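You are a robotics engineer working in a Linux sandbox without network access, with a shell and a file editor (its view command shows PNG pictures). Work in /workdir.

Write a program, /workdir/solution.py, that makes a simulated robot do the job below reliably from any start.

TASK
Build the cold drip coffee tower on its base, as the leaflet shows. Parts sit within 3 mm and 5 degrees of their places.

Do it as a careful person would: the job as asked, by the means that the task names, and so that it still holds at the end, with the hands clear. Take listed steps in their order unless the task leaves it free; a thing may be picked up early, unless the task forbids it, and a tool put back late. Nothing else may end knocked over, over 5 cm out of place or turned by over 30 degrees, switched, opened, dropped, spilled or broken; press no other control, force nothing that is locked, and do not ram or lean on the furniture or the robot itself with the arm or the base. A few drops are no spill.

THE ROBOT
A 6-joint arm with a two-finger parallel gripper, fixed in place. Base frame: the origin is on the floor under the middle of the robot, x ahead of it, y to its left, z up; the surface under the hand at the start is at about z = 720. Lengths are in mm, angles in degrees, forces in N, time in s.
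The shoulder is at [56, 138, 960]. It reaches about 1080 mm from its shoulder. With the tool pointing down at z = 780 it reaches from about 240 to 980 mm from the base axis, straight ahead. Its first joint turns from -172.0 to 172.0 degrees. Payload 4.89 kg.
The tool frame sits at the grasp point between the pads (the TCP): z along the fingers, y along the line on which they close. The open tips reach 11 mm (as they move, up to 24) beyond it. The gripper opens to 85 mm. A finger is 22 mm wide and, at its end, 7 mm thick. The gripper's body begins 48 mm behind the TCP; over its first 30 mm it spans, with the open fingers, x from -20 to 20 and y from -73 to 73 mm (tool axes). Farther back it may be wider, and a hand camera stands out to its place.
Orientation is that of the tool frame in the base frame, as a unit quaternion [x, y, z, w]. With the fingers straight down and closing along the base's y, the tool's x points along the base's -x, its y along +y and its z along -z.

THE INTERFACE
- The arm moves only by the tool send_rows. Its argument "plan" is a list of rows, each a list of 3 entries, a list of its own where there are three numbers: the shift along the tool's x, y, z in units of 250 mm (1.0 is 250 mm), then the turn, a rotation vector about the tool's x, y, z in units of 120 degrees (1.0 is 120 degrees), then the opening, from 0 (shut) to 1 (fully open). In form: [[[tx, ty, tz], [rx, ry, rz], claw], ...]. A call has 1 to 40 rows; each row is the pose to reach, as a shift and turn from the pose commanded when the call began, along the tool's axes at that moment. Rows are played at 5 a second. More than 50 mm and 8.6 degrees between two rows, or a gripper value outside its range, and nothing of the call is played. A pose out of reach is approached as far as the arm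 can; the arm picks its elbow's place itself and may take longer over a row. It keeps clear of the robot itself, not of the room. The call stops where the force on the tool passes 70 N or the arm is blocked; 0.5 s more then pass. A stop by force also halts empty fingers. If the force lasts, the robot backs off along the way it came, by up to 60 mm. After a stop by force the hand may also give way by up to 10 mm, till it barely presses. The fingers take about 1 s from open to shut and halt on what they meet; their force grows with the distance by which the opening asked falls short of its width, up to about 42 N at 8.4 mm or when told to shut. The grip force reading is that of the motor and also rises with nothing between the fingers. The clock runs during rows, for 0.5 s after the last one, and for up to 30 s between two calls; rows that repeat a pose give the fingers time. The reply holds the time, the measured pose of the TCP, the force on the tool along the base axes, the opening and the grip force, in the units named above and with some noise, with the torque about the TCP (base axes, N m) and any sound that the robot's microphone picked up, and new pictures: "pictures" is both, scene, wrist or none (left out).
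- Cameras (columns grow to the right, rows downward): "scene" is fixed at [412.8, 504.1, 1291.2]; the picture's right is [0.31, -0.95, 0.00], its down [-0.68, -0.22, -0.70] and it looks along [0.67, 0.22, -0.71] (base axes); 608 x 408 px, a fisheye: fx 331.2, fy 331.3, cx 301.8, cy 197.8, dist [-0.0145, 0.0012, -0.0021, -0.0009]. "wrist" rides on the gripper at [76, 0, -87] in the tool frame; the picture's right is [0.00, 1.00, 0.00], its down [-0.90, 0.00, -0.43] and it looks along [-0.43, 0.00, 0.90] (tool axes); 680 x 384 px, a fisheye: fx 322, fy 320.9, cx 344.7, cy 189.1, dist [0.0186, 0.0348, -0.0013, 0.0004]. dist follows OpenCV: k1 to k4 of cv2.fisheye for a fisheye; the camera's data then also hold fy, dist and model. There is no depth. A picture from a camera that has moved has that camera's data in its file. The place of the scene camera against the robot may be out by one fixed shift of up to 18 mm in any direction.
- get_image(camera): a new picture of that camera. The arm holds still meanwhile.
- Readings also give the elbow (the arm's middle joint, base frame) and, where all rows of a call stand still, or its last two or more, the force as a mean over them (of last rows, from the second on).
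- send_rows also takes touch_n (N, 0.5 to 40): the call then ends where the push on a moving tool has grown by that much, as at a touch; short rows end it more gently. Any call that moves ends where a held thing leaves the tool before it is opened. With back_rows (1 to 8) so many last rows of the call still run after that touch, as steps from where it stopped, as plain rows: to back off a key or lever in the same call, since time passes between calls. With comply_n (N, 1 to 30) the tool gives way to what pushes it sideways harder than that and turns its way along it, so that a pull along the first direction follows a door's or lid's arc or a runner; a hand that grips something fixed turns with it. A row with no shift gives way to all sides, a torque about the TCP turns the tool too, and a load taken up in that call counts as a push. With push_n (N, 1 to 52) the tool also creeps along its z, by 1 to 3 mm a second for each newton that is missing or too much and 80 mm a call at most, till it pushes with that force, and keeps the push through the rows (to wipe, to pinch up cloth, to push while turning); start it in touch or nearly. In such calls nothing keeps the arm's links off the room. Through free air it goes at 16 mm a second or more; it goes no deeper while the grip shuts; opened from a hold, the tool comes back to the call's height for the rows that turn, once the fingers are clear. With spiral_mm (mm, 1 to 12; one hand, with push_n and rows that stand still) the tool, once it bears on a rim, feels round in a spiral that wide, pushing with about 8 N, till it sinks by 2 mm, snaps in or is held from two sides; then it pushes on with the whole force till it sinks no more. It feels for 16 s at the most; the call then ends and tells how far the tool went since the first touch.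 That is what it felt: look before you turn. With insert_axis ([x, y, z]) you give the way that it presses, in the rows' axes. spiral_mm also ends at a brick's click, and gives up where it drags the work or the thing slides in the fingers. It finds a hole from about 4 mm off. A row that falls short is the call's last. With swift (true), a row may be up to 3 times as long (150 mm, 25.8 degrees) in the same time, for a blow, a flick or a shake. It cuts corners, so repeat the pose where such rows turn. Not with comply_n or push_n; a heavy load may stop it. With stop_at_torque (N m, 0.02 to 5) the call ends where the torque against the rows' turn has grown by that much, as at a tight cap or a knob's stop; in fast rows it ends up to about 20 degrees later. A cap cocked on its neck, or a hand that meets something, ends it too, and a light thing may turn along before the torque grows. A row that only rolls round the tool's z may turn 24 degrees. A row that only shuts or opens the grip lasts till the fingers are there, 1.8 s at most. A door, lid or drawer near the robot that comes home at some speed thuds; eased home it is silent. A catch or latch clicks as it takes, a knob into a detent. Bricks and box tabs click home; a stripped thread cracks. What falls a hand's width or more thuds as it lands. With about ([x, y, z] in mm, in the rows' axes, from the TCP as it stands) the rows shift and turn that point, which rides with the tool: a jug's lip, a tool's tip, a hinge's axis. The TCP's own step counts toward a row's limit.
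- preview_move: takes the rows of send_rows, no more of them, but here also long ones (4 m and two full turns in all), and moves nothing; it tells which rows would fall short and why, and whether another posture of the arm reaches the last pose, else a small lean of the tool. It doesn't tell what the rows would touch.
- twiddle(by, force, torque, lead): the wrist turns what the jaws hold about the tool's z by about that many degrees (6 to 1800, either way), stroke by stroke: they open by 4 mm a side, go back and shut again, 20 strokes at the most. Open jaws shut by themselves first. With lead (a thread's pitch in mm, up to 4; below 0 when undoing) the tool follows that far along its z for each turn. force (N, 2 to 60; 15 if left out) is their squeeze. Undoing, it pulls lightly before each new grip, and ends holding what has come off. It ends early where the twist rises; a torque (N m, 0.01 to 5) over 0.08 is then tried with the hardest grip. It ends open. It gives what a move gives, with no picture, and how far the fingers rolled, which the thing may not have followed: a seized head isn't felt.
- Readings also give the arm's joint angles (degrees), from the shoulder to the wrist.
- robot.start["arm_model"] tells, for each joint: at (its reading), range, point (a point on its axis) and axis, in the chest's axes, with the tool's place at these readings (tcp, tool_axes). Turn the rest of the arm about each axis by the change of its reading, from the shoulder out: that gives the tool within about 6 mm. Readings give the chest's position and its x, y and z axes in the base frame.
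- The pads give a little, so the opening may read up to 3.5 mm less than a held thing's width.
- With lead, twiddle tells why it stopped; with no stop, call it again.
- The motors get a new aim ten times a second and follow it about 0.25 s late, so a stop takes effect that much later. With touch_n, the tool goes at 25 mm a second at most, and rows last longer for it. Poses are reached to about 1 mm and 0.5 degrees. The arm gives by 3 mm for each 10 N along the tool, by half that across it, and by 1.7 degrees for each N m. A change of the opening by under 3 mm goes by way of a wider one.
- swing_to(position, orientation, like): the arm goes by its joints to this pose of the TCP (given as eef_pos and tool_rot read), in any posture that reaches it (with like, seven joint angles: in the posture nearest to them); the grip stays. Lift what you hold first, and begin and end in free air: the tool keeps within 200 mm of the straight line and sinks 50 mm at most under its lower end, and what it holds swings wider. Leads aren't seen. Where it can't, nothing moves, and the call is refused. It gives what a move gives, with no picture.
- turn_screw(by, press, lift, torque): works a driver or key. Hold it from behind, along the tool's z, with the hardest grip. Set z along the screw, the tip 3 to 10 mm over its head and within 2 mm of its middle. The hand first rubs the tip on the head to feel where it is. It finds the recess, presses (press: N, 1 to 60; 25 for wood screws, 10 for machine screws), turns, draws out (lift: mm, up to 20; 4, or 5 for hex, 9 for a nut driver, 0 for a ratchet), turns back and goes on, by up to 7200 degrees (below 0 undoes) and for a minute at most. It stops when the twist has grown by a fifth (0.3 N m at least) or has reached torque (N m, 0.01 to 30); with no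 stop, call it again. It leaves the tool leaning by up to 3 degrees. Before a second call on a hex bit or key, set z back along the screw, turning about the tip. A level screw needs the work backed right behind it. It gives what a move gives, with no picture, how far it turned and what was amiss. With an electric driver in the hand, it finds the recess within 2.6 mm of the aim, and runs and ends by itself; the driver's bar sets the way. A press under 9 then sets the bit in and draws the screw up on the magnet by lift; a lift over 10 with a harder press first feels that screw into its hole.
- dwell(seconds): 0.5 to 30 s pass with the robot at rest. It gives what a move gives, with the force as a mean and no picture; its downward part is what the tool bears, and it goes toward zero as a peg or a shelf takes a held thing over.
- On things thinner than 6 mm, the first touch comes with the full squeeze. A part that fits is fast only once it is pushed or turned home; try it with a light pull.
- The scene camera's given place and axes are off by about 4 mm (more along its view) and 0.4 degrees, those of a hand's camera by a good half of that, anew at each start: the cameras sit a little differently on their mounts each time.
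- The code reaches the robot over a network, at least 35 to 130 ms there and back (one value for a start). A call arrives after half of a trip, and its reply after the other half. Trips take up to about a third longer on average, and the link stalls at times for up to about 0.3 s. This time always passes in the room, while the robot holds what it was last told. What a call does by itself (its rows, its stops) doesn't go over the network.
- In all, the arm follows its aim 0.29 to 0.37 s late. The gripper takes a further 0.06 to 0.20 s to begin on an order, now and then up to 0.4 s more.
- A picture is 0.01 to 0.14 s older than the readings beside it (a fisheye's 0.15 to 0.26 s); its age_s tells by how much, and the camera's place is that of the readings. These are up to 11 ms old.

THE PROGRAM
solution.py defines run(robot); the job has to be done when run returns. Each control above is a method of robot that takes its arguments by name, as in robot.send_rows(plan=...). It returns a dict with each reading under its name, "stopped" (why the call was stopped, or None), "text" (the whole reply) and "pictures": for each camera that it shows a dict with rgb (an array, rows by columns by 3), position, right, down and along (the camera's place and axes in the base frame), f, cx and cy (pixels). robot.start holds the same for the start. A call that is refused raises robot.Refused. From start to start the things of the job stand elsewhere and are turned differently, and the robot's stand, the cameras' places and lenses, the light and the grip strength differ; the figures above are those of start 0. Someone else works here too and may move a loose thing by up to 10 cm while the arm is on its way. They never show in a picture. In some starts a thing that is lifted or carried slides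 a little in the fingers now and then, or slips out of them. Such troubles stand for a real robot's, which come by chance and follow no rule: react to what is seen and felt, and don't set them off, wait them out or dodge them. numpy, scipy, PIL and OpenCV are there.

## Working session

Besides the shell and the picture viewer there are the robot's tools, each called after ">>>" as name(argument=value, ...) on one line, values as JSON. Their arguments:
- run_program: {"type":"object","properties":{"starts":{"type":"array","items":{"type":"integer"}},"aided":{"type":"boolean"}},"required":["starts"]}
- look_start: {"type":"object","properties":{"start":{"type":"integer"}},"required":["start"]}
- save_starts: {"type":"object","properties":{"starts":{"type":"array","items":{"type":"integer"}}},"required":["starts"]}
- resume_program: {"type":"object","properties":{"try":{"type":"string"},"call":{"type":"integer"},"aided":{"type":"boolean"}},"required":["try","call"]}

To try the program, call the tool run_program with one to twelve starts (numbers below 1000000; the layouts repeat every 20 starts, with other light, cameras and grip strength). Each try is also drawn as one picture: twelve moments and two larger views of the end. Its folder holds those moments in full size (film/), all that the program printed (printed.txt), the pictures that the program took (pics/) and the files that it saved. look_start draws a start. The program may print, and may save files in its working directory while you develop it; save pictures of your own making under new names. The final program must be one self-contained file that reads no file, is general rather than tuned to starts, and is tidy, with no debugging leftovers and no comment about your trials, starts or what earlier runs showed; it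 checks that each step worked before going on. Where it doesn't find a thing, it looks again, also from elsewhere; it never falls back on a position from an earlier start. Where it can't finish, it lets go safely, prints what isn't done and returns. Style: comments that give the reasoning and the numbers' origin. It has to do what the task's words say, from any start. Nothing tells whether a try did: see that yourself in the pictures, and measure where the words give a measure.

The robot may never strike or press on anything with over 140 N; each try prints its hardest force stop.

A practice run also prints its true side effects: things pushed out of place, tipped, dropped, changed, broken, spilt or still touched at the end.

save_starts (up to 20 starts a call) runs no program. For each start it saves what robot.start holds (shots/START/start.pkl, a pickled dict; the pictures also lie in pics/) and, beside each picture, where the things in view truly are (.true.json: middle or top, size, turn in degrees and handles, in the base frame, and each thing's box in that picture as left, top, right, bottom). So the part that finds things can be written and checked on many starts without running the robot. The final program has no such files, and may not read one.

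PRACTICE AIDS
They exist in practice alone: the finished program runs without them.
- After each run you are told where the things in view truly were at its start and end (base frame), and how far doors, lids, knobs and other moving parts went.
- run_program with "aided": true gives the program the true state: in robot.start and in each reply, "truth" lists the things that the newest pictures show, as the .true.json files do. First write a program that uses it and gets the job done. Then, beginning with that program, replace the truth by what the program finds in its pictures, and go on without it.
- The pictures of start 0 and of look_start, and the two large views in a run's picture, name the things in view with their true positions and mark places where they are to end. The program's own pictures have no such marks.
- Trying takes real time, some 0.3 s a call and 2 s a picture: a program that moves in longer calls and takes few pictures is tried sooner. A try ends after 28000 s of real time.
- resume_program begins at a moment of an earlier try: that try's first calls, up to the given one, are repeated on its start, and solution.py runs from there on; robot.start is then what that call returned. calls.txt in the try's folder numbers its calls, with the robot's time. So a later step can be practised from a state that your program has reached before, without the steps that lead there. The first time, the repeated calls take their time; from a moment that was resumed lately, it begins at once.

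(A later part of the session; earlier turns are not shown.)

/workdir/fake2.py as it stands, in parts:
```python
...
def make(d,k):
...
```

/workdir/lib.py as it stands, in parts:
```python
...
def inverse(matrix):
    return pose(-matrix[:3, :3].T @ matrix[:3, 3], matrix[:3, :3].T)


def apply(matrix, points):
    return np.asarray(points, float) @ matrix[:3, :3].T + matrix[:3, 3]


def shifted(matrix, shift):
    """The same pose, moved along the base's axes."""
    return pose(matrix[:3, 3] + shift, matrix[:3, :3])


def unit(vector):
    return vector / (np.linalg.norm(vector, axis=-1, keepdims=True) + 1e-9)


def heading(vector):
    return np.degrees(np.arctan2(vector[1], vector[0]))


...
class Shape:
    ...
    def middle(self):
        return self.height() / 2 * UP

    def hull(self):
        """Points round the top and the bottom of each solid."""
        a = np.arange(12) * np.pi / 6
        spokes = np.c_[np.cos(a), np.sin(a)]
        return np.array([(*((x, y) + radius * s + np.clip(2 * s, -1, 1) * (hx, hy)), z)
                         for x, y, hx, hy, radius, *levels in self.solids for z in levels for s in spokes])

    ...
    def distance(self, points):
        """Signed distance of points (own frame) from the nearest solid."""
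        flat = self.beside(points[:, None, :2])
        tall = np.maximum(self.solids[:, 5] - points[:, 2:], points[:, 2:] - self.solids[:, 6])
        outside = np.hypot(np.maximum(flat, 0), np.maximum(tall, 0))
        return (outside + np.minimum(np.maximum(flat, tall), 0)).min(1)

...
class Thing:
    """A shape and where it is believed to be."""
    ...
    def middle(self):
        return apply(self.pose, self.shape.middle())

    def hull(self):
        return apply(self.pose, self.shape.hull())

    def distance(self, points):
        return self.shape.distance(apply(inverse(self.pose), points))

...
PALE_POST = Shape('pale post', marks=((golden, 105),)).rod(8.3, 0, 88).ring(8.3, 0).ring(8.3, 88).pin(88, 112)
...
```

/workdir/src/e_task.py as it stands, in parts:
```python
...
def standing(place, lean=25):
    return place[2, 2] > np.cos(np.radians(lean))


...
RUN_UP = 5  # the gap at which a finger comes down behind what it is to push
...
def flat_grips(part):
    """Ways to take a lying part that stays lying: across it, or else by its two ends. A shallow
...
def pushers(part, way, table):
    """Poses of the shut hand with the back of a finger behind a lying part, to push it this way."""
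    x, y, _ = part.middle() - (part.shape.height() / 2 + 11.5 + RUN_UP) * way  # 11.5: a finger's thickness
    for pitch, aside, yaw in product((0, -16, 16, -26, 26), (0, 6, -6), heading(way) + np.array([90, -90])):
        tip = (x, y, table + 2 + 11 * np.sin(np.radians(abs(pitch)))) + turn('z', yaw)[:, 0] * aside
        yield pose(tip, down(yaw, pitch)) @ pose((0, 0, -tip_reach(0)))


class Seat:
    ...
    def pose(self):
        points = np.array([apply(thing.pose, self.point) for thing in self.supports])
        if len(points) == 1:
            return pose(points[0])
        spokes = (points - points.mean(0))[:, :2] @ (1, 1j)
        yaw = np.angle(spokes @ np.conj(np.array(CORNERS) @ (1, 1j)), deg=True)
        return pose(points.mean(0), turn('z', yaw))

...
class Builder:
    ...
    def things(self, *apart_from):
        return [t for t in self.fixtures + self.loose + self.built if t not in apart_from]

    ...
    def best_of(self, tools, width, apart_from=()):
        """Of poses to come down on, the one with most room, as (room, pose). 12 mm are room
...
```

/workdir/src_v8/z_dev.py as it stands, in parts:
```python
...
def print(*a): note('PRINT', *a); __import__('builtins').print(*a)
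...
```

```bash
cd /workdir && ls && diff -r src src_v8 | head -150; wc -l src/*
```

```text
__pycache__
ba.py
build.sh
det.py
dimfit.py
dims.py
dv.py
ed.py
fake.py
fake2.py
fakev.py
final_a.py
geo.py
inj.py
inject.sh
lg.sh
lib.py
lib0.py
m2.py
maps.py
meas.py
mont.py
o0.txt
o1.txt
p1.py
p10.py
p2.py
p3.py
p4.py
p5.py
p6.py
p7.py
p8.py
p9.py
pics
rep
replay.py
resume.py
runs
shots
sol_old.py
solution.py
src
src_v1
src_v2
src_v3
src_v4
src_v5
src_v6
src_v7
src_v8
start0
stats.py
t1.py
t10.py
t11.py
t12.py
t13.py
t14.py
t15.py
t16.py
t17.py
t18.py
t19.py
t2.py
t20.py
t21.py
t22.py
t23.py
t24.py
t25.py
t26.py
t27.py
t28.py
t29.py
t3.py
t30.py
t31.py
t32.py
t33.py
t34.py
t35.py
t36.py
t37.py
t38.py
t39.py
t4.py
t40.py
t41.py
t42.py
t43.py
t44.py
t45.py
t46.py
t47.py
t48.py
t49.py
t5.py
t50.py
t51.py
t52.py
t53.py
t54.py
t55.py
t56.py
t57.py
t58.py
t59.py
t6.py
t60.py
t7.py
t8.py
t9.py
tr.py
v
diff -r src/e_task.py src_v8/e_task.py
103d102
< RUN_UP = 5  # the gap at which a finger comes down behind what it is to push
156,163d154
< def pushers(part, way, table):
<     """Poses of the shut hand with the back of a finger behind a lying part, to push it this way."""
<     x, y, _ = part.middle() - (part.shape.height() / 2 + 11.5 + RUN_UP) * way  # 11.5: a finger's thickness
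<     for pitch, aside, yaw in product((0, -16, 16, -26, 26), (0, 6, -6), heading(way) + np.array([90, -90])):
<         tip = (x, y, table + 2 + 11 * np.sin(np.radians(abs(pitch)))) + turn('z', yaw)[:, 0] * aside
<         yield pose(tip, down(yaw, pitch)) @ pose((0, 0, -tip_reach(0)))
< 
< 
835,836c826
<         """Move the nearest standing part that may be in the hand's way to a clearing, or else
<         push the part itself free."""
---
>         """Move the nearest standing part that may be in the hand's way to a clearing."""
844,845d833
<         if not standing(part.pose, 65) and self.push_free(part):
<             return self.seek(part)
847,869d834
< 
<     def push_free(self, part):
<         """Slide a lying part along its axis to where the fingers fit round it: no finger gets
<         between the base and a post that has rolled against it. False if there is no such place."""
<         others = self.things(part)
<         for length, sign in product((35, 65, 95), (1, -1)):
<             way = sign * unit(part.pose[:3, 2] * (1, 1, 0))
<             shifts = np.linspace(0 * way, (length + RUN_UP) * way, length // 4)
<             track = np.vstack(part.hull() + shifts[:, None])
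<             ways = flat_grips(Thing(part.shape, shifted(part.pose, (length - RUN_UP) * way)))
<             if (min(t.distance(track).min() for t in others) < -1.5
<                     or all(self.best_of(tools, width + 8, [part])[0] < 3 for width, tools in ways)):
<                 continue
<             for tool in pushers(part, way, self.table):
<                 if all(self.best_of([shifted(tool, shift)], 0, [part])[0] > 1.5 for shift in shifts):
<                     self.arm.grip(0)
<                     self.travel(shifted(tool, HOVER * UP))
<                     if not self.arm.feel(tool):
<                         self.arm.feel(shifted(tool, shifts[-1]))
<                     self.rise(HOVER)
<                     self.back_off()
<                     return True
<         return False
    77 src/a_head.py
   186 src/b_parts.py
   360 src/c_vision.py
   189 src/d_arm.py
   989 src/e_task.py
   126 src/z_dev.py
  1927 total
```

```bash
cd /workdir && cat t60.py; cat build.sh; ls runs | tail -30
```

```text
from fake2 import *
def attempt(b,part):
    calls=[]; f=b.arm.feel
    def feel(goal,*a): calls.append(goal); return f(goal,*a)
    b.arm.feel=feel; t=time.time()
    try: ok=b.push_free(part)
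    except Stuck as e: ok=str(e)
    yaw=heading(calls[0][:3,1])-90 if calls else 0
    return ok,[c[:3,3].round() for c in calls],round(yaw),round(rotvec(down(yaw).T@calls[0][:3,:3])[1]) if calls else '',round(time.time()-t)
if sys.argv[1]=='0':
    b=make('runs/022_start123',5); part=[t for t in b.loose if t.shape is PALE_POST and not standing(t.pose)][0]
    print(part.middle(),attempt(b,part))
    b=make('runs/022_start123',5); part=[t for t in b.loose if t.shape is PALE_POST and not standing(t.pose)][0]
    b.loose=[t for t in b.loose if t is part or t.shape is DECK or t.distance(part.hull()).min()>90]; print(attempt(b,part))
rng=np.random.default_rng(int(sys.argv[1])); dirs=sorted(glob.glob('runs/01[4-9]_*')+glob.glob('runs/02[02]_*')); n=0
while n<14:
    d=dirs[rng.integers(len(dirs))]; k=int(rng.choice([5,12]))
    if not os.path.exists(f'{d}/state{k:02d}.pkl'): continue
    b=make(d,k); part=b.next_part(ORDER[k]); side=rng.integers(4); half=(75,65)[side%2]
    part.pose=b.base.pose@pose(rotation=turn('z',90*side))@pose((half+8.6,rng.uniform(-25,25),0),turn('z',rng.choice([90,-90])))@flat(part.shape)
    if b.rack.distance(part.hull()).min()>110 or min(t.distance(part.hull()).min() for t in b.things(part))<0: continue
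    b.loose=[t for t in b.loose if t is part or t.shape in (DECK,VALVE) or t.distance(part.hull()).min()>90]
    g=max(b.best_of(tools,w+8,[part])[0] for w,tools in flat_grips(part)); n+=1
    print(d[5:],k,side,'grip %.1f'%g,attempt(b,part) if g<.5 else '',flush=True)
#!/bin/sh
# dev: with logging; final: DEV lines stripped
cd /workdir
cat src/[a-y]_*.py | grep -v '# DEV$' > lib.py
if [ "$1" = final ]; then cp lib.py solution.py; else cat src/[a-z]_*.py > solution.py; fi
python3 -m py_compile solution.py
019_start89
019_start90
019_start92
019_start95
020_start100
020_start101
020_start102
020_start103
020_start96
020_start97
020_start98
020_start99
021_start104
021_start105
021_start106
021_start107
021_start108
021_start109
021_start110
021_start111
021_start112
021_start113
021_start114
021_start115
022_start112
022_start116
022_start117
022_start118
022_start119
022_start123
```

```bash
cd /workdir && sed -n 90,260p src/e_task.py
```

```text
# bite: how far above the fingertips the hold's middle lies.
Grip = namedtuple('Grip', 'width tip bite')
GRIPS = {GLASS: Grip(56.6, 38, 14), CORK: Grip(58.6, 5.5, 5), CHAMBER: Grip(51.6, 48, 14),
         SPREADER: Grip(9.4, 22, 9), RESERVOIR: Grip(62, 46, 14), LID: Grip(18, 14.5, 7),
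         VALVE: Grip(14.5, 61.5, 7), PALE_POST: Grip(17, 62, 13), DARK_POST: Grip(17, 72, 14),
         # A deck is wider than the hand opens: one finger goes into its middle hole, where its
         # corners bear 13.5 from the centre, and the other onto a long side, 52.5 from it.
         DECK: Grip(39, -4, 9)}
# Where along its axis a lying part may be taken, nearest to its balance first.
ACROSS = {GLASS: (33, 12, 54), CHAMBER: (44, 25, 65), RESERVOIR: (43, 24, 63),
          PALE_POST: (50, 65, 35, 78, 20, 8), DARK_POST: (50, 65, 35, 78, 20, 92, 8)}
YAWS = np.arange(0, 360, 15)
OVER_TABLE = 1  # the fingertips' height when they take what lies flat
RUN_UP = 5  # the gap at which a finger comes down behind what it is to push
HOVER = 105  # from this far above a grip, the camera has the part in the middle of its picture


def lying_grip(part, width, along, yaw, pitch, aside=0, depth=12):
    """The tool with its pads on a lying part's axis, so far along it, and their lowest corner so
    deep under it, but over the table, both as it lies and when it is laid flat. At a yaw of 0 the
    camera looks from foot to top."""
    middle = apply(part.pose, along * UP)
    height = min(middle[2] - part.hull()[:, 2].min(), apply(flat(part.shape), along * UP)[2])
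    depth = min(height - OVER_TABLE, depth)
    sin, cos = np.sin(np.radians(abs(pitch))), np.cos(np.radians(pitch))
    across = min(depth / (sin + 1e-9), 22) / 2  # 22: a finger's width
    contact = (aside - np.sign(pitch) * (11 - across), 0, tip_reach(width) - (depth - across * sin) / cos)
    return pose(middle, down(heading(part.pose[:3, 2]) + yaw, pitch)) @ pose(np.negative(contact))


def grips(part, table):
    """Ways to take a part that is to be set upright, best first: each a width, and poses of
    the tool that hold the part alike."""
    width, tip, bite = GRIPS[part.shape]
    if not standing(part.pose):
        # The fingers lean toward the part's foot, so the hand leans as far to stand it up.
        # A yaw of 0 shows the camera the part's side, the other one only its top.
        for yaw, pitch in (0, 45), (0, 35), (0, 62), (180, -45), (180, -35):
            yield width, [lying_grip(part, width, tip + bite, yaw, pitch)]
        return
    tip = max(tip, table + OVER_TABLE - part.pose[2, 3])
    holds = [(width, [0], YAWS)]  # with the offsets of the hold's middle from the part's
    if part.shape is DECK:  # by a long side, or else by an end, which is 10 mm farther out
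        holds = [(width, (33, -33), (0, 180)), (width + 10, (38, -38), (90, 270))]
    for (width, offsets, yaws), pitch in product(holds, (0, -8, 8, -16, 16, -26, 26, -38, 38)):
        lean = np.radians(abs(pitch))
        height = tip + bite * np.cos(lean) + 11 * np.sin(lean)  # 11: half a finger
        for offset in offsets:
            tool = pose((0, offset, height), down(0, pitch)) @ pose((0, 0, bite - tip_reach(width)))
            yield width, [part.pose @ pose(rotation=turn('z', yaw)) @ tool for yaw in yaws]


def flat_grips(part):
    """Ways to take a lying part that stays lying: across it, or else by its two ends. A shallow
    grip keeps the fingers above a board that it lies on or has rolled against."""
    (width, tip, bite), length = GRIPS[part.shape], part.shape.height()
    ways = [(width, along, 0, 0, depth) for depth in ((12, 3.5) if part.shape in ACROSS else (12,))
            for along in ACROSS.get(part.shape, [tip + bite])]
    if part.shape is VALVE:
        ways += [(9.4, 11, 0, 0, 12)]  # by its needle
        ways += [(length, length / 2, 90, aside, 12) for aside in (0, 4, -4)]
    for pitch, (width, along, yaw, aside, depth), flip in product((0, -20, 20, -35, 35), ways, (0, 180)):
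        if not (pitch and aside):
            yield width, [lying_grip(part, width, along, yaw + flip, pitch, aside, depth)]


def pushers(part, way, table):
    """Poses of the shut hand with the back of a finger behind a lying part, to push it this way."""
    x, y, _ = part.middle() - (part.shape.height() / 2 + 11.5 + RUN_UP) * way  # 11.5: a finger's thickness
    for pitch, aside, yaw in product((0, -16, 16, -26, 26), (0, 6, -6), heading(way) + np.array([90, -90])):
        tip = (x, y, table + 2 + 11 * np.sin(np.radians(abs(pitch)))) + turn('z', yaw)[:, 0] * aside
        yield pose(tip, down(yaw, pitch)) @ pose((0, 0, -tip_reach(0)))


class Seat:
    """Where a part belongs: at a point of another part, or on the shoulders of four posts."""

    def __init__(self, supports, point):
        self.supports, self.point = supports, point
        self.entry = supports[0].shape.height() - point[2]  # how deep the part goes in

    @property
    def pose(self):
        points = np.array([apply(thing.pose, self.point) for thing in self.supports])
        if len(points) == 1:
            return pose(points[0])
        spokes = (points - points.mean(0))[:, :2] @ (1, 1j)
        yaw = np.angle(spokes @ np.conj(np.array(CORNERS) @ (1, 1j)), deg=True)
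        return pose(points.mean(0), turn('z', yaw))

    def tools(self, hold):
        """The poses of the tool that put a part, held like this, on the seat."""
        yaws = YAWS if len(self.supports) == 1 else (0, 180)
        return [self.pose @ pose(rotation=turn('z', yaw)) @ inverse(hold) for yaw in yaws]

    def touched(self):
        """The support that the hand may come as near to as the part's grip brings it."""
        return self.supports if len(self.supports) == 1 else []


class Spot:
    """A place to leave a part at for a while: on the table, or where it was taken from."""
    supports, entry = (), 14  # as deep as the rack's pins go

    def __init__(self, shape, place):
        self.pose, self.yaws = place, YAWS if len(turns(shape, place)) == 1 else (0,)

    def tools(self, hold):
        return [self.pose @ pose(rotation=turn('z', yaw)) @ inverse(hold) for yaw in self.yaws]

    def touched(self):
        return []


# room: the least gap to other things, at the part and at its seat.
Plan = namedtuple('Plan', 'room tool width opening')


class Stuck(Exception):
    """The job can't go on."""


class Setback(Stuck):
    """A step went wrong in a way that another try may mend."""


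class Lost(Setback):
    """A part is not where it was thought to be."""


class Hemmed(Setback):
    """Other things leave the hand no room to take a part."""


# ---------------------------------------------------------------- the job

WORKTOP = (120, -220, 1080, 820)  # the part of the table that the arm reaches
ALL_ROUND = (-110, 0, 110)  # turns of the hand that put the camera on three sides of a thing
FINE = 9  # poses along a way are checked this far apart, so no finger skips the 10 mm of a deck
LOOSE = (CORK, SPREADER, CHAMBER, RESERVOIR, GLASS, LID, VALVE)
# Agreements: the bare table gives up to 0.2, a part in plain sight 0.5 to 0.85.
FAINT, LIKELY, SURE = 0.2, 0.3, 0.42


class Builder:
    def __init__(self, robot):
        self.arm, self.camera = Arm(robot), Camera(robot.start)
        self.table = 720.0  # as the task gives it, until the fingers have felt it
        self.base = self.rack = self.socket = self.rails = None
        self.fixtures, self.loose, self.built, self.first_views = [], [], [], []
        self.held = self.hold = self.width = None  # the part in the hand, its pose and its width there
        self.latest = self.origin = None  # the part that the hand last went for, and where that was
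        self.knocks = 0

    def things(self, *apart_from):
        return [t for t in self.fixtures + self.loose + self.built if t not in apart_from]

    # ---- moving

    def room(self, tools):
        load = None if self.held is None else apply(self.hold, self.held.shape.hull())
        return self.arm.room(tools, max(self.arm.width, self.arm.opening), self.things(self.held), self.table, load)

    def raised(self, tool, level):
        """The pose lifted to this level, and moved in or out as far as the arm's reach asks."""
        tool = shifted(tool, (level - tool[2, 3]) * UP)
        inward = unit((self.arm.shoulder - tool[:3, 3]) * (1, 1, 0))
        options = (shifted(tool, pull * inward) for pull in sorted(range(-200, 300, 25), key=abs))
        return next((t for t in options if self.arm.links(t) is not None), tool)

    def check_grip(self):
```

```bash
cd /workdir && sed -n 690,989p src/e_task.py; cat fake2.py
```

```text
    # ---- placing

    def check_hold(self):
        """Look how the part sits in the fingers, where it may have slid; gives the view."""
        view, part = self.look(), self.held
        pads = view.tool @ pose((0, 0, tip_reach(self.width) - GRIPS[part.shape].bite))
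        wide = part.shape is DECK
        score, place = follow([view], part, view.tool @ self.hold, pads,
                              (0.5, 0.4 + wide, 0.3, 0.3, 0.5, wide), (1.5, 0.4 + wide, 4, 0.5 + 2 * wide, 4, 2 * wide),
                              {0: (-6, 6, 1), 2: (-3, 14, 1), 4: (-16, 16, 2)})
        note('hold', score, delta(view.tool @ self.hold, place, pads), 'w', self.arm.width, true_of(self, part, place))  # DEV
        keep(view, part, place, 'hold')  # DEV
        if score >= LIKELY:
            self.hold = inverse(view.tool) @ place
        return view

    def viewpoints(self, goal, seat):
        """The best pose from which the camera sees the seat past the part in the hand, and the
        best one well away from that."""
        ahead, aside = unit(-goal[:3, 0] * (1, 1, 0)), goal[:3, 1]
        opaque, options = [t for t in self.things(self.held) if not t.shape.clear], []
        for lift, forward, side in product((45, 90), (0, 35, 70), (0, 70, -70, 115, -115)):
            tool = shifted(goal, (seat.entry + lift) * UP + forward * ahead + side * aside)
            sight = Sight(self.camera, tool, self.arm.width, [*opaque, Thing(self.held.shape, tool @ self.hold)])
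            seen = sum(len(sight.edges(t.shape, t.pose, [t])[0]) for t in seat.supports)
            options.append((seen / np.sqrt(np.linalg.norm(sight.eye[:3, 3] - seat.pose[:3, 3])), tool))
        tools = [tool for _, tool in sorted(options, key=lambda entry: -entry[0]) if self.room([tool]) > 15]
        tools.append(shifted(goal, HOVER * UP))
        return tools[:1] + [tool for tool in tools if apart(tool, tools[0]) > 100][:1]

    def find_seat(self, goal, seat, doubt):
        """Measure the supports. Little of them may show, so it takes two views when in doubt,
        or when the first one shifts a support by more than its play of 1.5 mm."""
        places, views = {support: support.pose for support in seat.supports}, []
        for tool in self.viewpoints(goal, seat):
            self.travel(tool)
            views.append(self.check_hold())
            for support, place in places.items():
                support.pose = place
            if not any([self.measure(support, views, LIKELY) for support in places]):
                self.relocate(seat.supports[0])
                return
            shifts = [apply(t.pose, seat.point) - apply(place, seat.point) for t, place in places.items()]
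            if not doubt and np.linalg.norm(shifts, axis=1).max() < 1.5:
                return

    def insert(self, goal, seat, tries):
        """Lower the part to the goal. Where it lands on a rim, lift it and try the likeliest
        spot beside that one: chamfers and play catch about 1.2 mm, the aim is good to 0.8."""
        def caught(offset):
            return np.exp(-(np.linalg.norm(spots - offset, axis=1) / 1.2) ** 4)

        # A harder push helps a pin along its chamfer. The shallow plugs of the cork and the lid
        # have none, and would only be tilted in the fingers; the hard table is met slowly too.
        entry = seat.entry
        pushes = ((3, 4), (8, 4)) if seat.supports and entry > 8 else ((3, 1.2),)
        spots = np.array(list(product(np.linspace(-4, 4, 21), np.linspace(-4, 4, 21), [0])))
        belief = np.exp(-np.linalg.norm(spots, axis=1) / 0.8)
        for _ in range(tries):
            offset = max(spots, key=lambda spot: belief @ caught(spot))
            self.go(shifted(goal, offset + (entry + 5) * UP), step=15)
            for force, step in pushes:
                felt = self.arm.feel(shifted(goal, offset - 6 * UP), force, step)
                self.check_grip()
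                miss = self.arm.tool[:3, 3] - goal[:3, 3]
                note('down', force, offset[:2], 'short', miss[2], 'at', miss[:2], 'F', self.arm.reply['contact_force'], felt)  # DEV
                if miss[2] < 1:
                    break
            if felt and miss[2] < min(entry / 2, 4):
                return True
            belief *= 1 - 0.85 * caught(miss * (1, 1, 0))
            self.go(shifted(goal, offset + (entry + 5) * UP), step=15)
        return False

    def release(self):
        """Open just enough, and draw the hand straight up."""
        self.held = None
        self.arm.grip(min(self.width + 7, 85))
        self.rise(HOVER - 15)
        self.arm.grip(85)

    def put(self, seat):
        """Set the part in the hand on a seat or a spot, and let go."""
        part = self.held
        for tries in (3, 6, 9) if seat.supports else (3,):
            gap, goal = self.best_of(seat.tools(self.hold), self.width + 7, [part, *seat.touched()])
            note('put', gap, ypr(goal))  # DEV
            if gap < 0:
                raise Setback('the hand has no room to set it down')
            turned = inverse(seat.pose) @ goal @ self.hold
            if seat.supports:
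                self.find_seat(goal, seat, doubt=tries > 3)
            self.travel(shifted(seat.pose @ turned @ inverse(self.hold), (seat.entry + 22) * UP))
            self.check_hold()
            if self.insert(seat.pose @ turned @ inverse(self.hold), seat, tries):
                part.pose = seat.pose @ turned
                return self.release()
            self.rise(25)
        raise Setback('it does not go in')

    def inspect(self, part, seat):
        """Measure a part on its seat from two sides, which tells its height too."""
        part.pose, spins = seat.pose, part.shape is DECK
        views, tool = [self.look()], self.arm.aim
        yaw = wrap(heading(tool[:3, 1]) - 90 - self.arm.plane(tool))
        views += self.look_down(part, tool[2, 3] - seat.pose[2, 3], [yaw - np.copysign(110, yaw)])
        score, fit = follow(views, part, seat.pose, seat.pose,
                            (1, 1, 0, 0.2, 0.2, spins), (1.5, 1.5, 3, 3, 3, 2 * spins),
                            {0: (-4, 4, 1), 1: (-4, 4, 1), 2: (0, 8, 2)})
        note('inspect', part.shape.name, score, delta(seat.pose, fit, pose(seat.pose[:3, 3])), STATE['follow'], true_of(self, part, fit))  # DEV
        keep(views[0], part, fit, 'inspect'), keep(views[1], part, fit, 'inspect')  # DEV
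        if score < LIKELY:
            raise Lost('it is not seen on its seat')
        part.pose = fit
        if np.linalg.norm(fit[:3, 3] - seat.pose[:3, 3]) > 3 or angle_between(fit[:3, 2], UP) > 5:
            raise Setback('it does not sit right')

    # ---- making room, and standing up what lies

    def clearings(self, part, upright):
        """Spots for a part to stand or lie at on the table before the rails, with plenty of
        room round them, the nearest first."""
        points = [apply(self.rails.pose, (x, y, 0)) for x in range(-300, 151, 75) for y in range(-420, -119, 75)]
        points = [p for p in points if min(t.distance(p[None] + 8 * UP)[0] for t in self.things(part)) > 85]
        points.sort(key=lambda point: np.linalg.norm(point - part.middle()))
        if upright:
            return [Spot(part.shape, pose(point)) for point in points]
        yaws = heading(part.pose[:3, 2]) + np.array(sorted(wrap(YAWS[::3]), key=abs))
        return [Spot(part.shape, pose(point, turn('z', yaw)) @ flat(part.shape)) for point in points for yaw in yaws]

    def set_down(self):
        """Leave the part in the hand where it stood before, or else in a clearing."""
        part = self.held
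        spots = [Spot(part.shape, self.origin)] if standing(self.origin, 10) else []
        spots += self.clearings(part, standing(self.origin))
        for spot in islice((s for s in spots if self.best_of(s.tools(self.hold), self.width + 7, [part])[0] > 0), 4):
            try:
                return self.put(spot)
            except Setback:
                if self.held is None:
                    raise
        raise Stuck(f'there is no room to set the {part.shape.name} down')

    def make_room(self, part):
        """Move the nearest standing part that may be in the hand's way to a clearing, or else
        push the part itself free."""
        gaps = {t: t.distance(part.hull()).min() for t in self.loose
                if t is not part and t.shape not in (DECK, VALVE) and standing(t.pose)}
        for other in sorted((t for t in gaps if gaps[t] < 90), key=gaps.get):
            for spot in [s for s in self.clearings(other, True) if part.distance(s.pose[None, :3, 3])[0] > 130][:3]:
                if self.plan(other, spot).tool is not None:
                    self.take(other, spot)
                    return self.put(spot)
        if not standing(part.pose, 65) and self.push_free(part):
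            return self.seek(part)
        raise Lost('nothing that is in its way can be moved')

    def push_free(self, part):
        """Slide a lying part along its axis to where the fingers fit round it: no finger gets
        between the base and a post that has rolled against it. False if there is no such place."""
        others = self.things(part)
        for length, sign in product((35, 65, 95), (1, -1)):
            way = sign * unit(part.pose[:3, 2] * (1, 1, 0))
            shifts = np.linspace(0 * way, (length + RUN_UP) * way, length // 4)
            track = np.vstack(part.hull() + shifts[:, None])
            ways = flat_grips(Thing(part.shape, shifted(part.pose, (length - RUN_UP) * way)))
            if (min(t.distance(track).min() for t in others) < -1.5
                    or all(self.best_of(tools, width + 8, [part])[0] < 3 for width, tools in ways)):
                continue
            for tool in pushers(part, way, self.table):
                if all(self.best_of([shifted(tool, shift)], 0, [part])[0] > 1.5 for shift in shifts):
                    self.arm.grip(0)
                    self.travel(shifted(tool, HOVER * UP))
                    if not self.arm.feel(tool):
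                        self.arm.feel(shifted(tool, shifts[-1]))
                    self.rise(HOVER)
                    self.back_off()
                    return True
        return False

    def lay_aside(self, part):
        """Move a lying part that is hemmed in to where the hand can take it to stand it up."""
        def roomy(spot):
            ways = grips(Thing(part.shape, spot.pose), self.table)
            return any(self.best_of(tools, width + 16, [part])[0] >= 12 for width, tools in ways)

        for spot in islice(filter(roomy, self.clearings(part, False)), 10):
            if self.plan(part, spot).tool is not None:
                self.take(part, spot)
                return self.put(spot)

    def stand_up(self, part):
        """Stand a lying part up with the hand leaning, to take it anew from straight above:
        the valve in the rack's socket, a post on a free pin, anything else on the table."""
        if part.shape is VALVE:
            stands = [Seat([self.socket], (0, 0, SOCKET.height() - 25))]  # 25: up to its collar
        elif part.shape in POSTS:
            stands = [Seat([self.rack], (*slot, RACK_TOP)) for slot in RACK_SLOTS]
            stands = [seat for seat in stands if not self.taken(part.shape, seat.pose, [part, self.rack])]
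        else:
            stands = self.clearings(part, True)
        if all(self.plan(part, stand).room < 5 for stand in stands[:4]):
            self.lay_aside(part)
        if not stands:
            raise Stuck(f'there is no room to stand the {part.shape.name} up')
        stand = max(stands[:4], key=lambda stand: min(self.plan(part, stand).room, 5))
        self.take(part, stand)
        self.put(stand)

    # ---- building

    def next_part(self, shape):
        """Of like parts, one that rests on another goes first, then the one that the growing
        tower would hem in most. One that lies on its side goes last, when fewer stand round it."""
        def rank(part):
            tools, tower = next(grips(part, self.table))[1], [Thing(TOWER, self.base.pose)]
            return (not standing(part.pose, 65), part.pose[2, 3] < self.table + RAIL_TOP + 5,
                    max(self.arm.room([tool], 85, tower, -np.inf) for tool in tools))

        if not any(t.shape is shape for t in self.loose):
            self.origin = pose(self.socket.pose[:3, 3] - 50 * UP)  # unknown; the valve lies near the rack
            self.loose.append(Thing(shape, self.origin))
            self.seek(self.loose[-1])
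        return min((t for t in self.loose if t.shape is shape), key=rank)

    def fit(self, shape, seat):
        """Bring a part to its seat, with new tries after setbacks."""
        part, trouble, arrived = self.next_part(shape), None, False
        for _ in range(25):
            try:
                if self.held is not None:
                    self.set_down()
                elif arrived:  # also when it slipped just over the seat: it may have dropped in
                    self.inspect(part, seat)
                    self.loose.remove(part)
                    self.built.append(part)
                    return part
                elif trouble is Lost:
                    self.seek(self.latest)
                    part, trouble = self.next_part(shape), None
                elif trouble is Hemmed:
                    trouble = None
                    self.make_room(part)
                elif not standing(part.pose):
                    self.stand_up(part)
                else:
                    self.take(part, seat)
                    self.put(seat)
            except Setback as setback:
                print(f'{shape.name}: {setback}; trying again')
                note('SETBACK', shape.name, setback)  # DEV
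                trouble = Lost if trouble is Lost else type(setback)
                if self.held is None:
                    self.back_off()
            arrived = not arrived and apart(part.pose, seat.pose) < 10
        raise Stuck(f'the {shape.name} could not be fitted')

    def build(self):
        """The leaflet's steps. Each seat is where the part's foot comes to lie on its support."""
        self.take_stock()
        base = self.base
        glass = self.fit(GLASS, Seat([base], (0, 0, RECESS_FLOOR)))
        self.fit(CORK, Seat([glass], (0, 0, 66 - 6.7)))  # its plug goes into the glass
        pale = [self.fit(PALE_POST, Seat([base], (*corner, BASE_TOP))) for corner in CORNERS]
        deck = self.fit(DECK, Seat(pale, (0, 0, 88)))
        chamber = self.fit(CHAMBER, Seat([deck], (0, 0, 10 - 14)))  # its spout goes through the deck
        self.fit(SPREADER, Seat([chamber], (0, 0, 49)))  # on the coffee
        dark = [self.fit(DARK_POST, Seat([post], (0, 0, 88 + 10))) for post in pale]  # on the deck
        deck = self.fit(DECK, Seat(dark, (0, 0, 100)))
        reservoir = self.fit(RESERVOIR, Seat([deck], (0, 0, 10 - 12)))
        self.fit(VALVE, Seat([reservoir], (0, 0, 17 - 25)))  # its collar on the reservoir's floor
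        self.fit(LID, Seat([reservoir], (0, 0, 74 - 6)))

    def withdraw(self):
        """Leave the hand empty and clear of everything. What it holds is set down in
        a free place, or else straight down till it rests."""
        with suppress(Stuck):
            if self.held is not None:
                self.set_down()
        with suppress(Stuck):
            if self.held is not None:
                any(self.arm.feel(shifted(self.arm.aim, -150 * UP)) for _ in range(3))
                self.release()
        self.back_off()


STEPS = (['catch glass', 'cork ring'] + 4 * ['pale post'] + ['lower deck', 'coffee chamber', 'drip spreader']
         + 4 * ['dark post'] + ['upper deck', 'reservoir', 'valve', 'lid'])


def run(robot):
    builder = Builder(robot)
    try:
        builder.build()
        print('The tower is built.')
    except (Stuck, robot.Refused) as problem:
        print(f"Stopped: {problem}. Not fitted: {', '.join(STEPS[len(builder.built[1:]):])}.")
    with suppress(robot.Refused):
        builder.withdraw()
# offline: plan the recovery of randomly lying parts in saved states
from lib import *
from dv import *
import lib,os
class R:
    def __init__(s,st): s.start=st; s.p=reading_pose(st); s.n=0; s.w=85
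    def preview_move(s,plan): assert len(plan)<=40; return dict(text='every row is in reach')
    def send_rows(s,plan,**k):
        prev=np.eye(4); assert len(plan)<=40
        for t,r,c in plan:
            m=pose(np.array(t)*250,spin(np.array(r)*120)); dd=inverse(prev)@m; prev=m
            assert np.linalg.norm(dd[:3,3])<50 and np.linalg.norm(rotvec(dd))<8.6,(dd,)
        s.p=s.p@m; s.n+=len(plan)+2.5; s.w=c*85 if c>0 else s.gw
        return dict(stopped=None,eef_pos=s.p[:3,3],tool_rot=Rotation.from_matrix(s.p[:3,:3]).as_quat(),width=s.w)
S=shapes(); ORDER=[GLASS,CORK]+4*[PALE_POST]+[DECK,CHAMBER,SPREADER]+4*[DARK_POST]+[DECK,RESERVOIR,VALVE,LID]
def make(d,k):
    st=L(f'shots/{int(d.split("start")[1])%20}/start.pkl'); r=R(st); b=Builder(r); s=L(f'{d}/state{k:02d}.pkl')
    for n in ('fixtures','loose','built'): setattr(b,n,[Thing(S[a],p) for a,p in s[n]])
    b.base,b.socket,b.rack,b.rails=b.built[0],*b.fixtures[:3]; b.table=s['table']
    b.look=lambda:None; b.spot=lambda *a,**k:True; b.measure=lambda *a,**k:True; b.check_hold=lambda:None
    def ins(goal,seat,tries): b.go(shifted(goal,(seat.entry+5)*UP)); b.go(goal); return True
    b.insert=ins; ap=b.approach; b.out=[]
    def c(part,seat):
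        o=ap(part,seat); r.gw=o.width-1.5; yaw=heading(o.tool[:3,1])-90
        b.out.append(f'p{round(rotvec(down(yaw).T@o.tool[:3,:3])[1])} gap{o.room:.0f}'); return o
    b.approach=c
    return b
if __name__=='__main__':
  rng=np.random.default_rng(int(sys.argv[1])); dirs=sorted(glob.glob('runs/01[34]_*')); steps=eval(sys.argv[3])
  for i in range(int(sys.argv[2])):
    d=dirs[rng.integers(len(dirs))]; k=int(rng.choice(steps))
    if not os.path.exists(f'{d}/state{k:02d}.pkl'): continue
    b=make(d,k); part=b.next_part(ORDER[k]); home=part.pose[:3,3]*(1,1,0)
    ways=[w for w in rests(part.shape,b.table) if not standing(w)]
    for _ in range(500):
        p=pose(home+np.r_[rng.normal(0,55,2),0],turn('z',rng.uniform(0,360)))@ways[rng.integers(len(ways))]
        H=np.vstack([apply(p,part.shape.hull()*(1,1,0)+z*UP) for z in np.arange(14,part.shape.height()-12,6)]) if part.shape in POSTS else apply(p,part.shape.hull())
        gap=min(t.distance(H).min() for t in b.things(part))
        low=apply(p,part.shape.hull())[:,2].min()-b.table
        if gap>-0.5 and (low<1 and abs(p[2,2]-ways[0][2,2])<1e-3 or gap<1.5 or part.shape not in POSTS): break
    part.pose=p; t0=time.time(); res='ok'
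    try: b.stand_up(part)
    except Stuck as e: res='FAIL '+str(e)
    print(d[-7:],k,part.shape.name,'low %.0f tilt %.0f gap %.0f'%(low,angle_between(p[:3,2],UP),gap),b.out,res,'t%.0f'%(time.time()-t0),flush=True)
```

```bash
cd /workdir && ./build.sh && cat > t61.py <<'E'
from fake2 import *
b=make('runs/022_start123',5); part=[t for t in b.loose if t.shape is PALE_POST and not standing(t.pose)][0]
print('part',part.middle().round(1),part.pose[:3,2].round(2),'base',b.base.pose[:3,3].round(1),heading(b.base.pose[:3,0]))
print('in base',(inverse(b.base.pose)@part.pose)[:3,2:].round(2).T)
for t in b.things(part):
    g=t.distance(part.hull()).min()
    if g<140: print(t.shape.name,apply(inverse(b.base.pose),t.middle()).round(),round(g,1))
others=b.things(part)
for length, sign in product((35, 65, 95), (1, -1)):
    way = sign * unit(part.pose[:3, 2] * (1, 1, 0))
    shifts = np.linspace(0 * way, (length + RUN_UP) * way, length // 4)
    track = np.vstack(part.hull() + shifts[:, None])
    ways = flat_grips(Thing(part.shape, shifted(part.pose, (length - RUN_UP) * way)))
    tr=min((t.distance(track).min(),t.shape.name) for t in others)
    g=max(b.best_of(tools, width + 8, [part])[0] for width, tools in ways)
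    pr=max(min(b.best_of([shifted(tool, shift)], 0, [part])[0] for shift in shifts[::3]) for tool in pushers(part,way,b.table))
    print(length,sign,tr,'grip',round(g,1),'pusher',round(pr,1),flush=True)
E
python3 t61.py; sed -n 260,345p src/e_task.py; grep -n "def room" -A32 src/d_arm.py
```

```text
part [585.6 318.4 727.3] [-0.69 -0.73 -0.  ] base [644.6 251.5 720. ] -38.165088815676924
in base [[ -0.09  -1.    -0.  ]
 [-82.51  71.86   7.57]]
valve socket [-162.  138.   16.] 83.5
rack [-174.   35.   12.] 33.5
rails [ 59. 140.   6.] 55.4
deck [-18. 149.  17.] 32.1
dark post [-162.  -73.   66.] 66.1
dark post [-207.  -15.   66.] 99.4
dark post [-150.   30.   66.] 59.6
dark post [-194.   88.   66.] 96.3
coffee chamber [  -3. -151.   38.] 115.6
valve [-203.  187.    9.] 123.6
base [ 0.  0. 18.] 6.1
catch glass [-0. -0. 47.] 55.5
cork ring [-1.  0. 81.] 85.9
pale post [50. 40. 77.] 120.4
pale post [-50.  40.  77.] 33.2
pale post [-49. -40.  77.] 34.1
35 1 (np.float64(0.31310417239785693), 'base') grip -5.1 pusher -6.7
35 -1 (np.float64(-3.8674774580351823), 'deck') grip 3.3 pusher -5.3
65 1 (np.float64(0.11754447783101796), 'base') grip -0.4 pusher -12.9
65 -1 (np.float64(-3.8674774580351823), 'deck') grip 3.2 pusher -11.2
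95 1 (np.float64(0.09491773631083333), 'base') grip 16.0 pusher -13.3
95 -1 (np.float64(-3.8674774580351823), 'deck') grip 4.7 pusher -13.6
    def check_grip(self):
        """Shut fingers close further as soon as the part has left them."""
        if self.held is not None:
            self.held.pose = self.arm.tool @ self.hold
            if abs(self.arm.width - self.width + 1) > 5:
                self.held = None
                raise Lost('it slipped out of the fingers')

    def go(self, *poses, step=48):
        """Move. A knock means that things are not as they seem: look again, and go slowly
        from then on. A second one ends the job."""
        arrived = self.arm.move(*poses, step=min(step, 12) if self.knocks else step)
        self.check_grip()
        if self.arm.reply['stopped']:
            self.knocks += 1
            raise (Lost if self.knocks == 1 else Stuck)('the arm met something unforeseen')
        if not arrived:
            raise Setback('the arm did not get there')

    def travel(self, goal):
        """Go to a pose in free air, by the lowest way that keeps clear of everything."""
        def reached(way):  # the arm may stand just outside the reach that its model allows
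            return list(dropwhile(lambda t: self.arm.links(t) is None, self.arm.path([start, *way], FINE))) or way

        start = self.arm.aim
        # A way needs no more room than its ends have, but it never leads into anything.
        wanted = min(20, self.room(reached([start, goal])[:1]) - 1, max(self.room([goal]) - 1, 0))
        level, tight = max(start[2, 3], goal[2, 3]), []
        for rise in (None, 0, 35, 70, 110, 160, 220, 290):
            way = [goal] if rise is None else [self.raised(start, level + rise), self.raised(goal, level + rise), goal]
            gap = self.room(reached(way))
            if gap < max(wanted, 0):
                tight.append((gap, way))
            elif self.arm.reaches(way):
                return self.go(*way, step=48 if gap > 8 else 24)
        for gap, way in sorted(tight, key=lambda entry: -entry[0]):
            if gap > min(wanted, 0) and self.arm.reaches(way):
                return self.go(*way, step=24)
        raise Setback('the arm has no free way')

    def rise(self, height):
        """Straight up, and gently for the first 25 mm."""
        start = self.arm.aim
        self.go(*[shifted(start, h * UP) for h in (25, height) if h <= height], step=25)

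    def back_off(self):
        """Draw the empty hand up out of whatever it is in, and open it."""
        for _ in range(5):
            if self.arm.room([self.arm.aim], 85, self.things(), self.table) > 10:
                break
            self.arm.move(shifted(self.arm.aim, 30 * UP), step=25)
        self.arm.grip(85)

    def look(self):
        reply = self.arm.picture()
        self.check_grip()
        return save_view(self, View(self.camera, reply, self.things()), reply)  # DEV
        return View(self.camera, reply, self.things())

    def look_from(self, tool):
        """A view from this pose, or from as little above it as the things round it allow."""
        options = (self.raised(tool, tool[2, 3] + rise) for rise in range(0, 300, 20))
        self.travel(next((t for t in options if self.room([t]) > 15), tool))
        return self.look()

    def look_down(self, thing, height, yaws):
        """Views with the hand so high over a thing, turned from straight ahead by these angles."""
        point = np.r_[thing.middle()[:2], thing.hull()[:, 2].min() + height]
        ahead = self.arm.plane(pose(point, down(0)))
        return [self.look_from(pose(point, down(ahead + yaw))) for yaw in yaws]

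    # ---- finding

    def survey(self, turned):
        """Views of the whole worktop from two arcs, 380 mm above it."""
        self.arm.opening, views = 85, []
        for radius, bearing in (400, 0), (400, 36), (400, 68), (690, 57), (690, 36), (690, 15), (690, -6):
            eye = self.arm.shoulder * (1, 1, 0) + turn('z', bearing + turned) @ (radius, 0, self.table + 380)
            axes = down(bearing + turned, 10)
            views.append(self.look_from(pose(eye - axes @ self.camera.mount[:3, 3], axes)))
        return views

    def candidates(self, chart, shape, ways=None, apart_from=()):
        """Places in the chart's window that look like the shape resting in one of these ways,
        by default its usual one. Gives (agreement, pose), best first."""
        found, views = [], chart.views
65:    def room(self, tools, width, things, table, load=None, spare=0):
66-        """The least gap to the things over these poses; load: points (tool frame) of what is held.
67-        The fingers and the load may come right down to the table. A pose that is only just in
68-        reach, without so many mm to spare, counts as a gap of 1."""
69-        hand, spheres, most = hand_spheres(width), [], np.inf
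70-        if load is not None:
71-            hand = np.vstack([hand, np.c_[load, np.zeros(len(load))]])
72-        for tool in tools:
73-            links = self.links(tool, spare)
74-            if links is None:
75-                links, most = self.links(tool), 1
76-            if links is None:
77-                return -np.inf
78-            spheres += [np.c_[apply(tool, hand[:, :3]), hand[:, 3]], np.c_[links, np.full(len(links), LINK_RADIUS)]]
79-        centres, radii = np.split(np.vstack(spheres), [3], 1)
80-        heights = centres[:, 2:] - radii - table
81-        gaps = [heights[(radii > 0) | (heights < -2.5)]]
82-        gaps += [thing.distance(centres) - radii[:, 0] for thing in things]
83-        return min(most, *(gap.min() for gap in gaps))
84-
85-    def stance(self, tool):
86-        """A pose as distance, bearing and height from the shoulder, heading of the arm's plane,
87-        and the wrist's three turns from straight down; the last of these is the roll."""
88-        out, plane = tool[:3, 3] - self.shoulder, self.plane(tool)
89-        wrist = Rotation.from_matrix(turn('z', -plane) @ tool[:3, :3] @ down(0))
90-        return np.r_[np.hypot(*out[:2]), heading(out), out[2], plane, wrist.as_euler('YXZ', degrees=True)]
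91-
92-    def path(self, poses, step):
93-        """Poses along legs that are each eased in and out. The stance changes evenly, so the
94-        hand goes round the robot's body, and never through the roll's stop."""
95-        def unfold(stances):
96-            bearing = np.radians(stances[:, 1])
97-            places = np.c_[stances[:, 0] * np.cos(bearing), stances[:, 0] * np.sin(bearing), stances[:, 2]]
```

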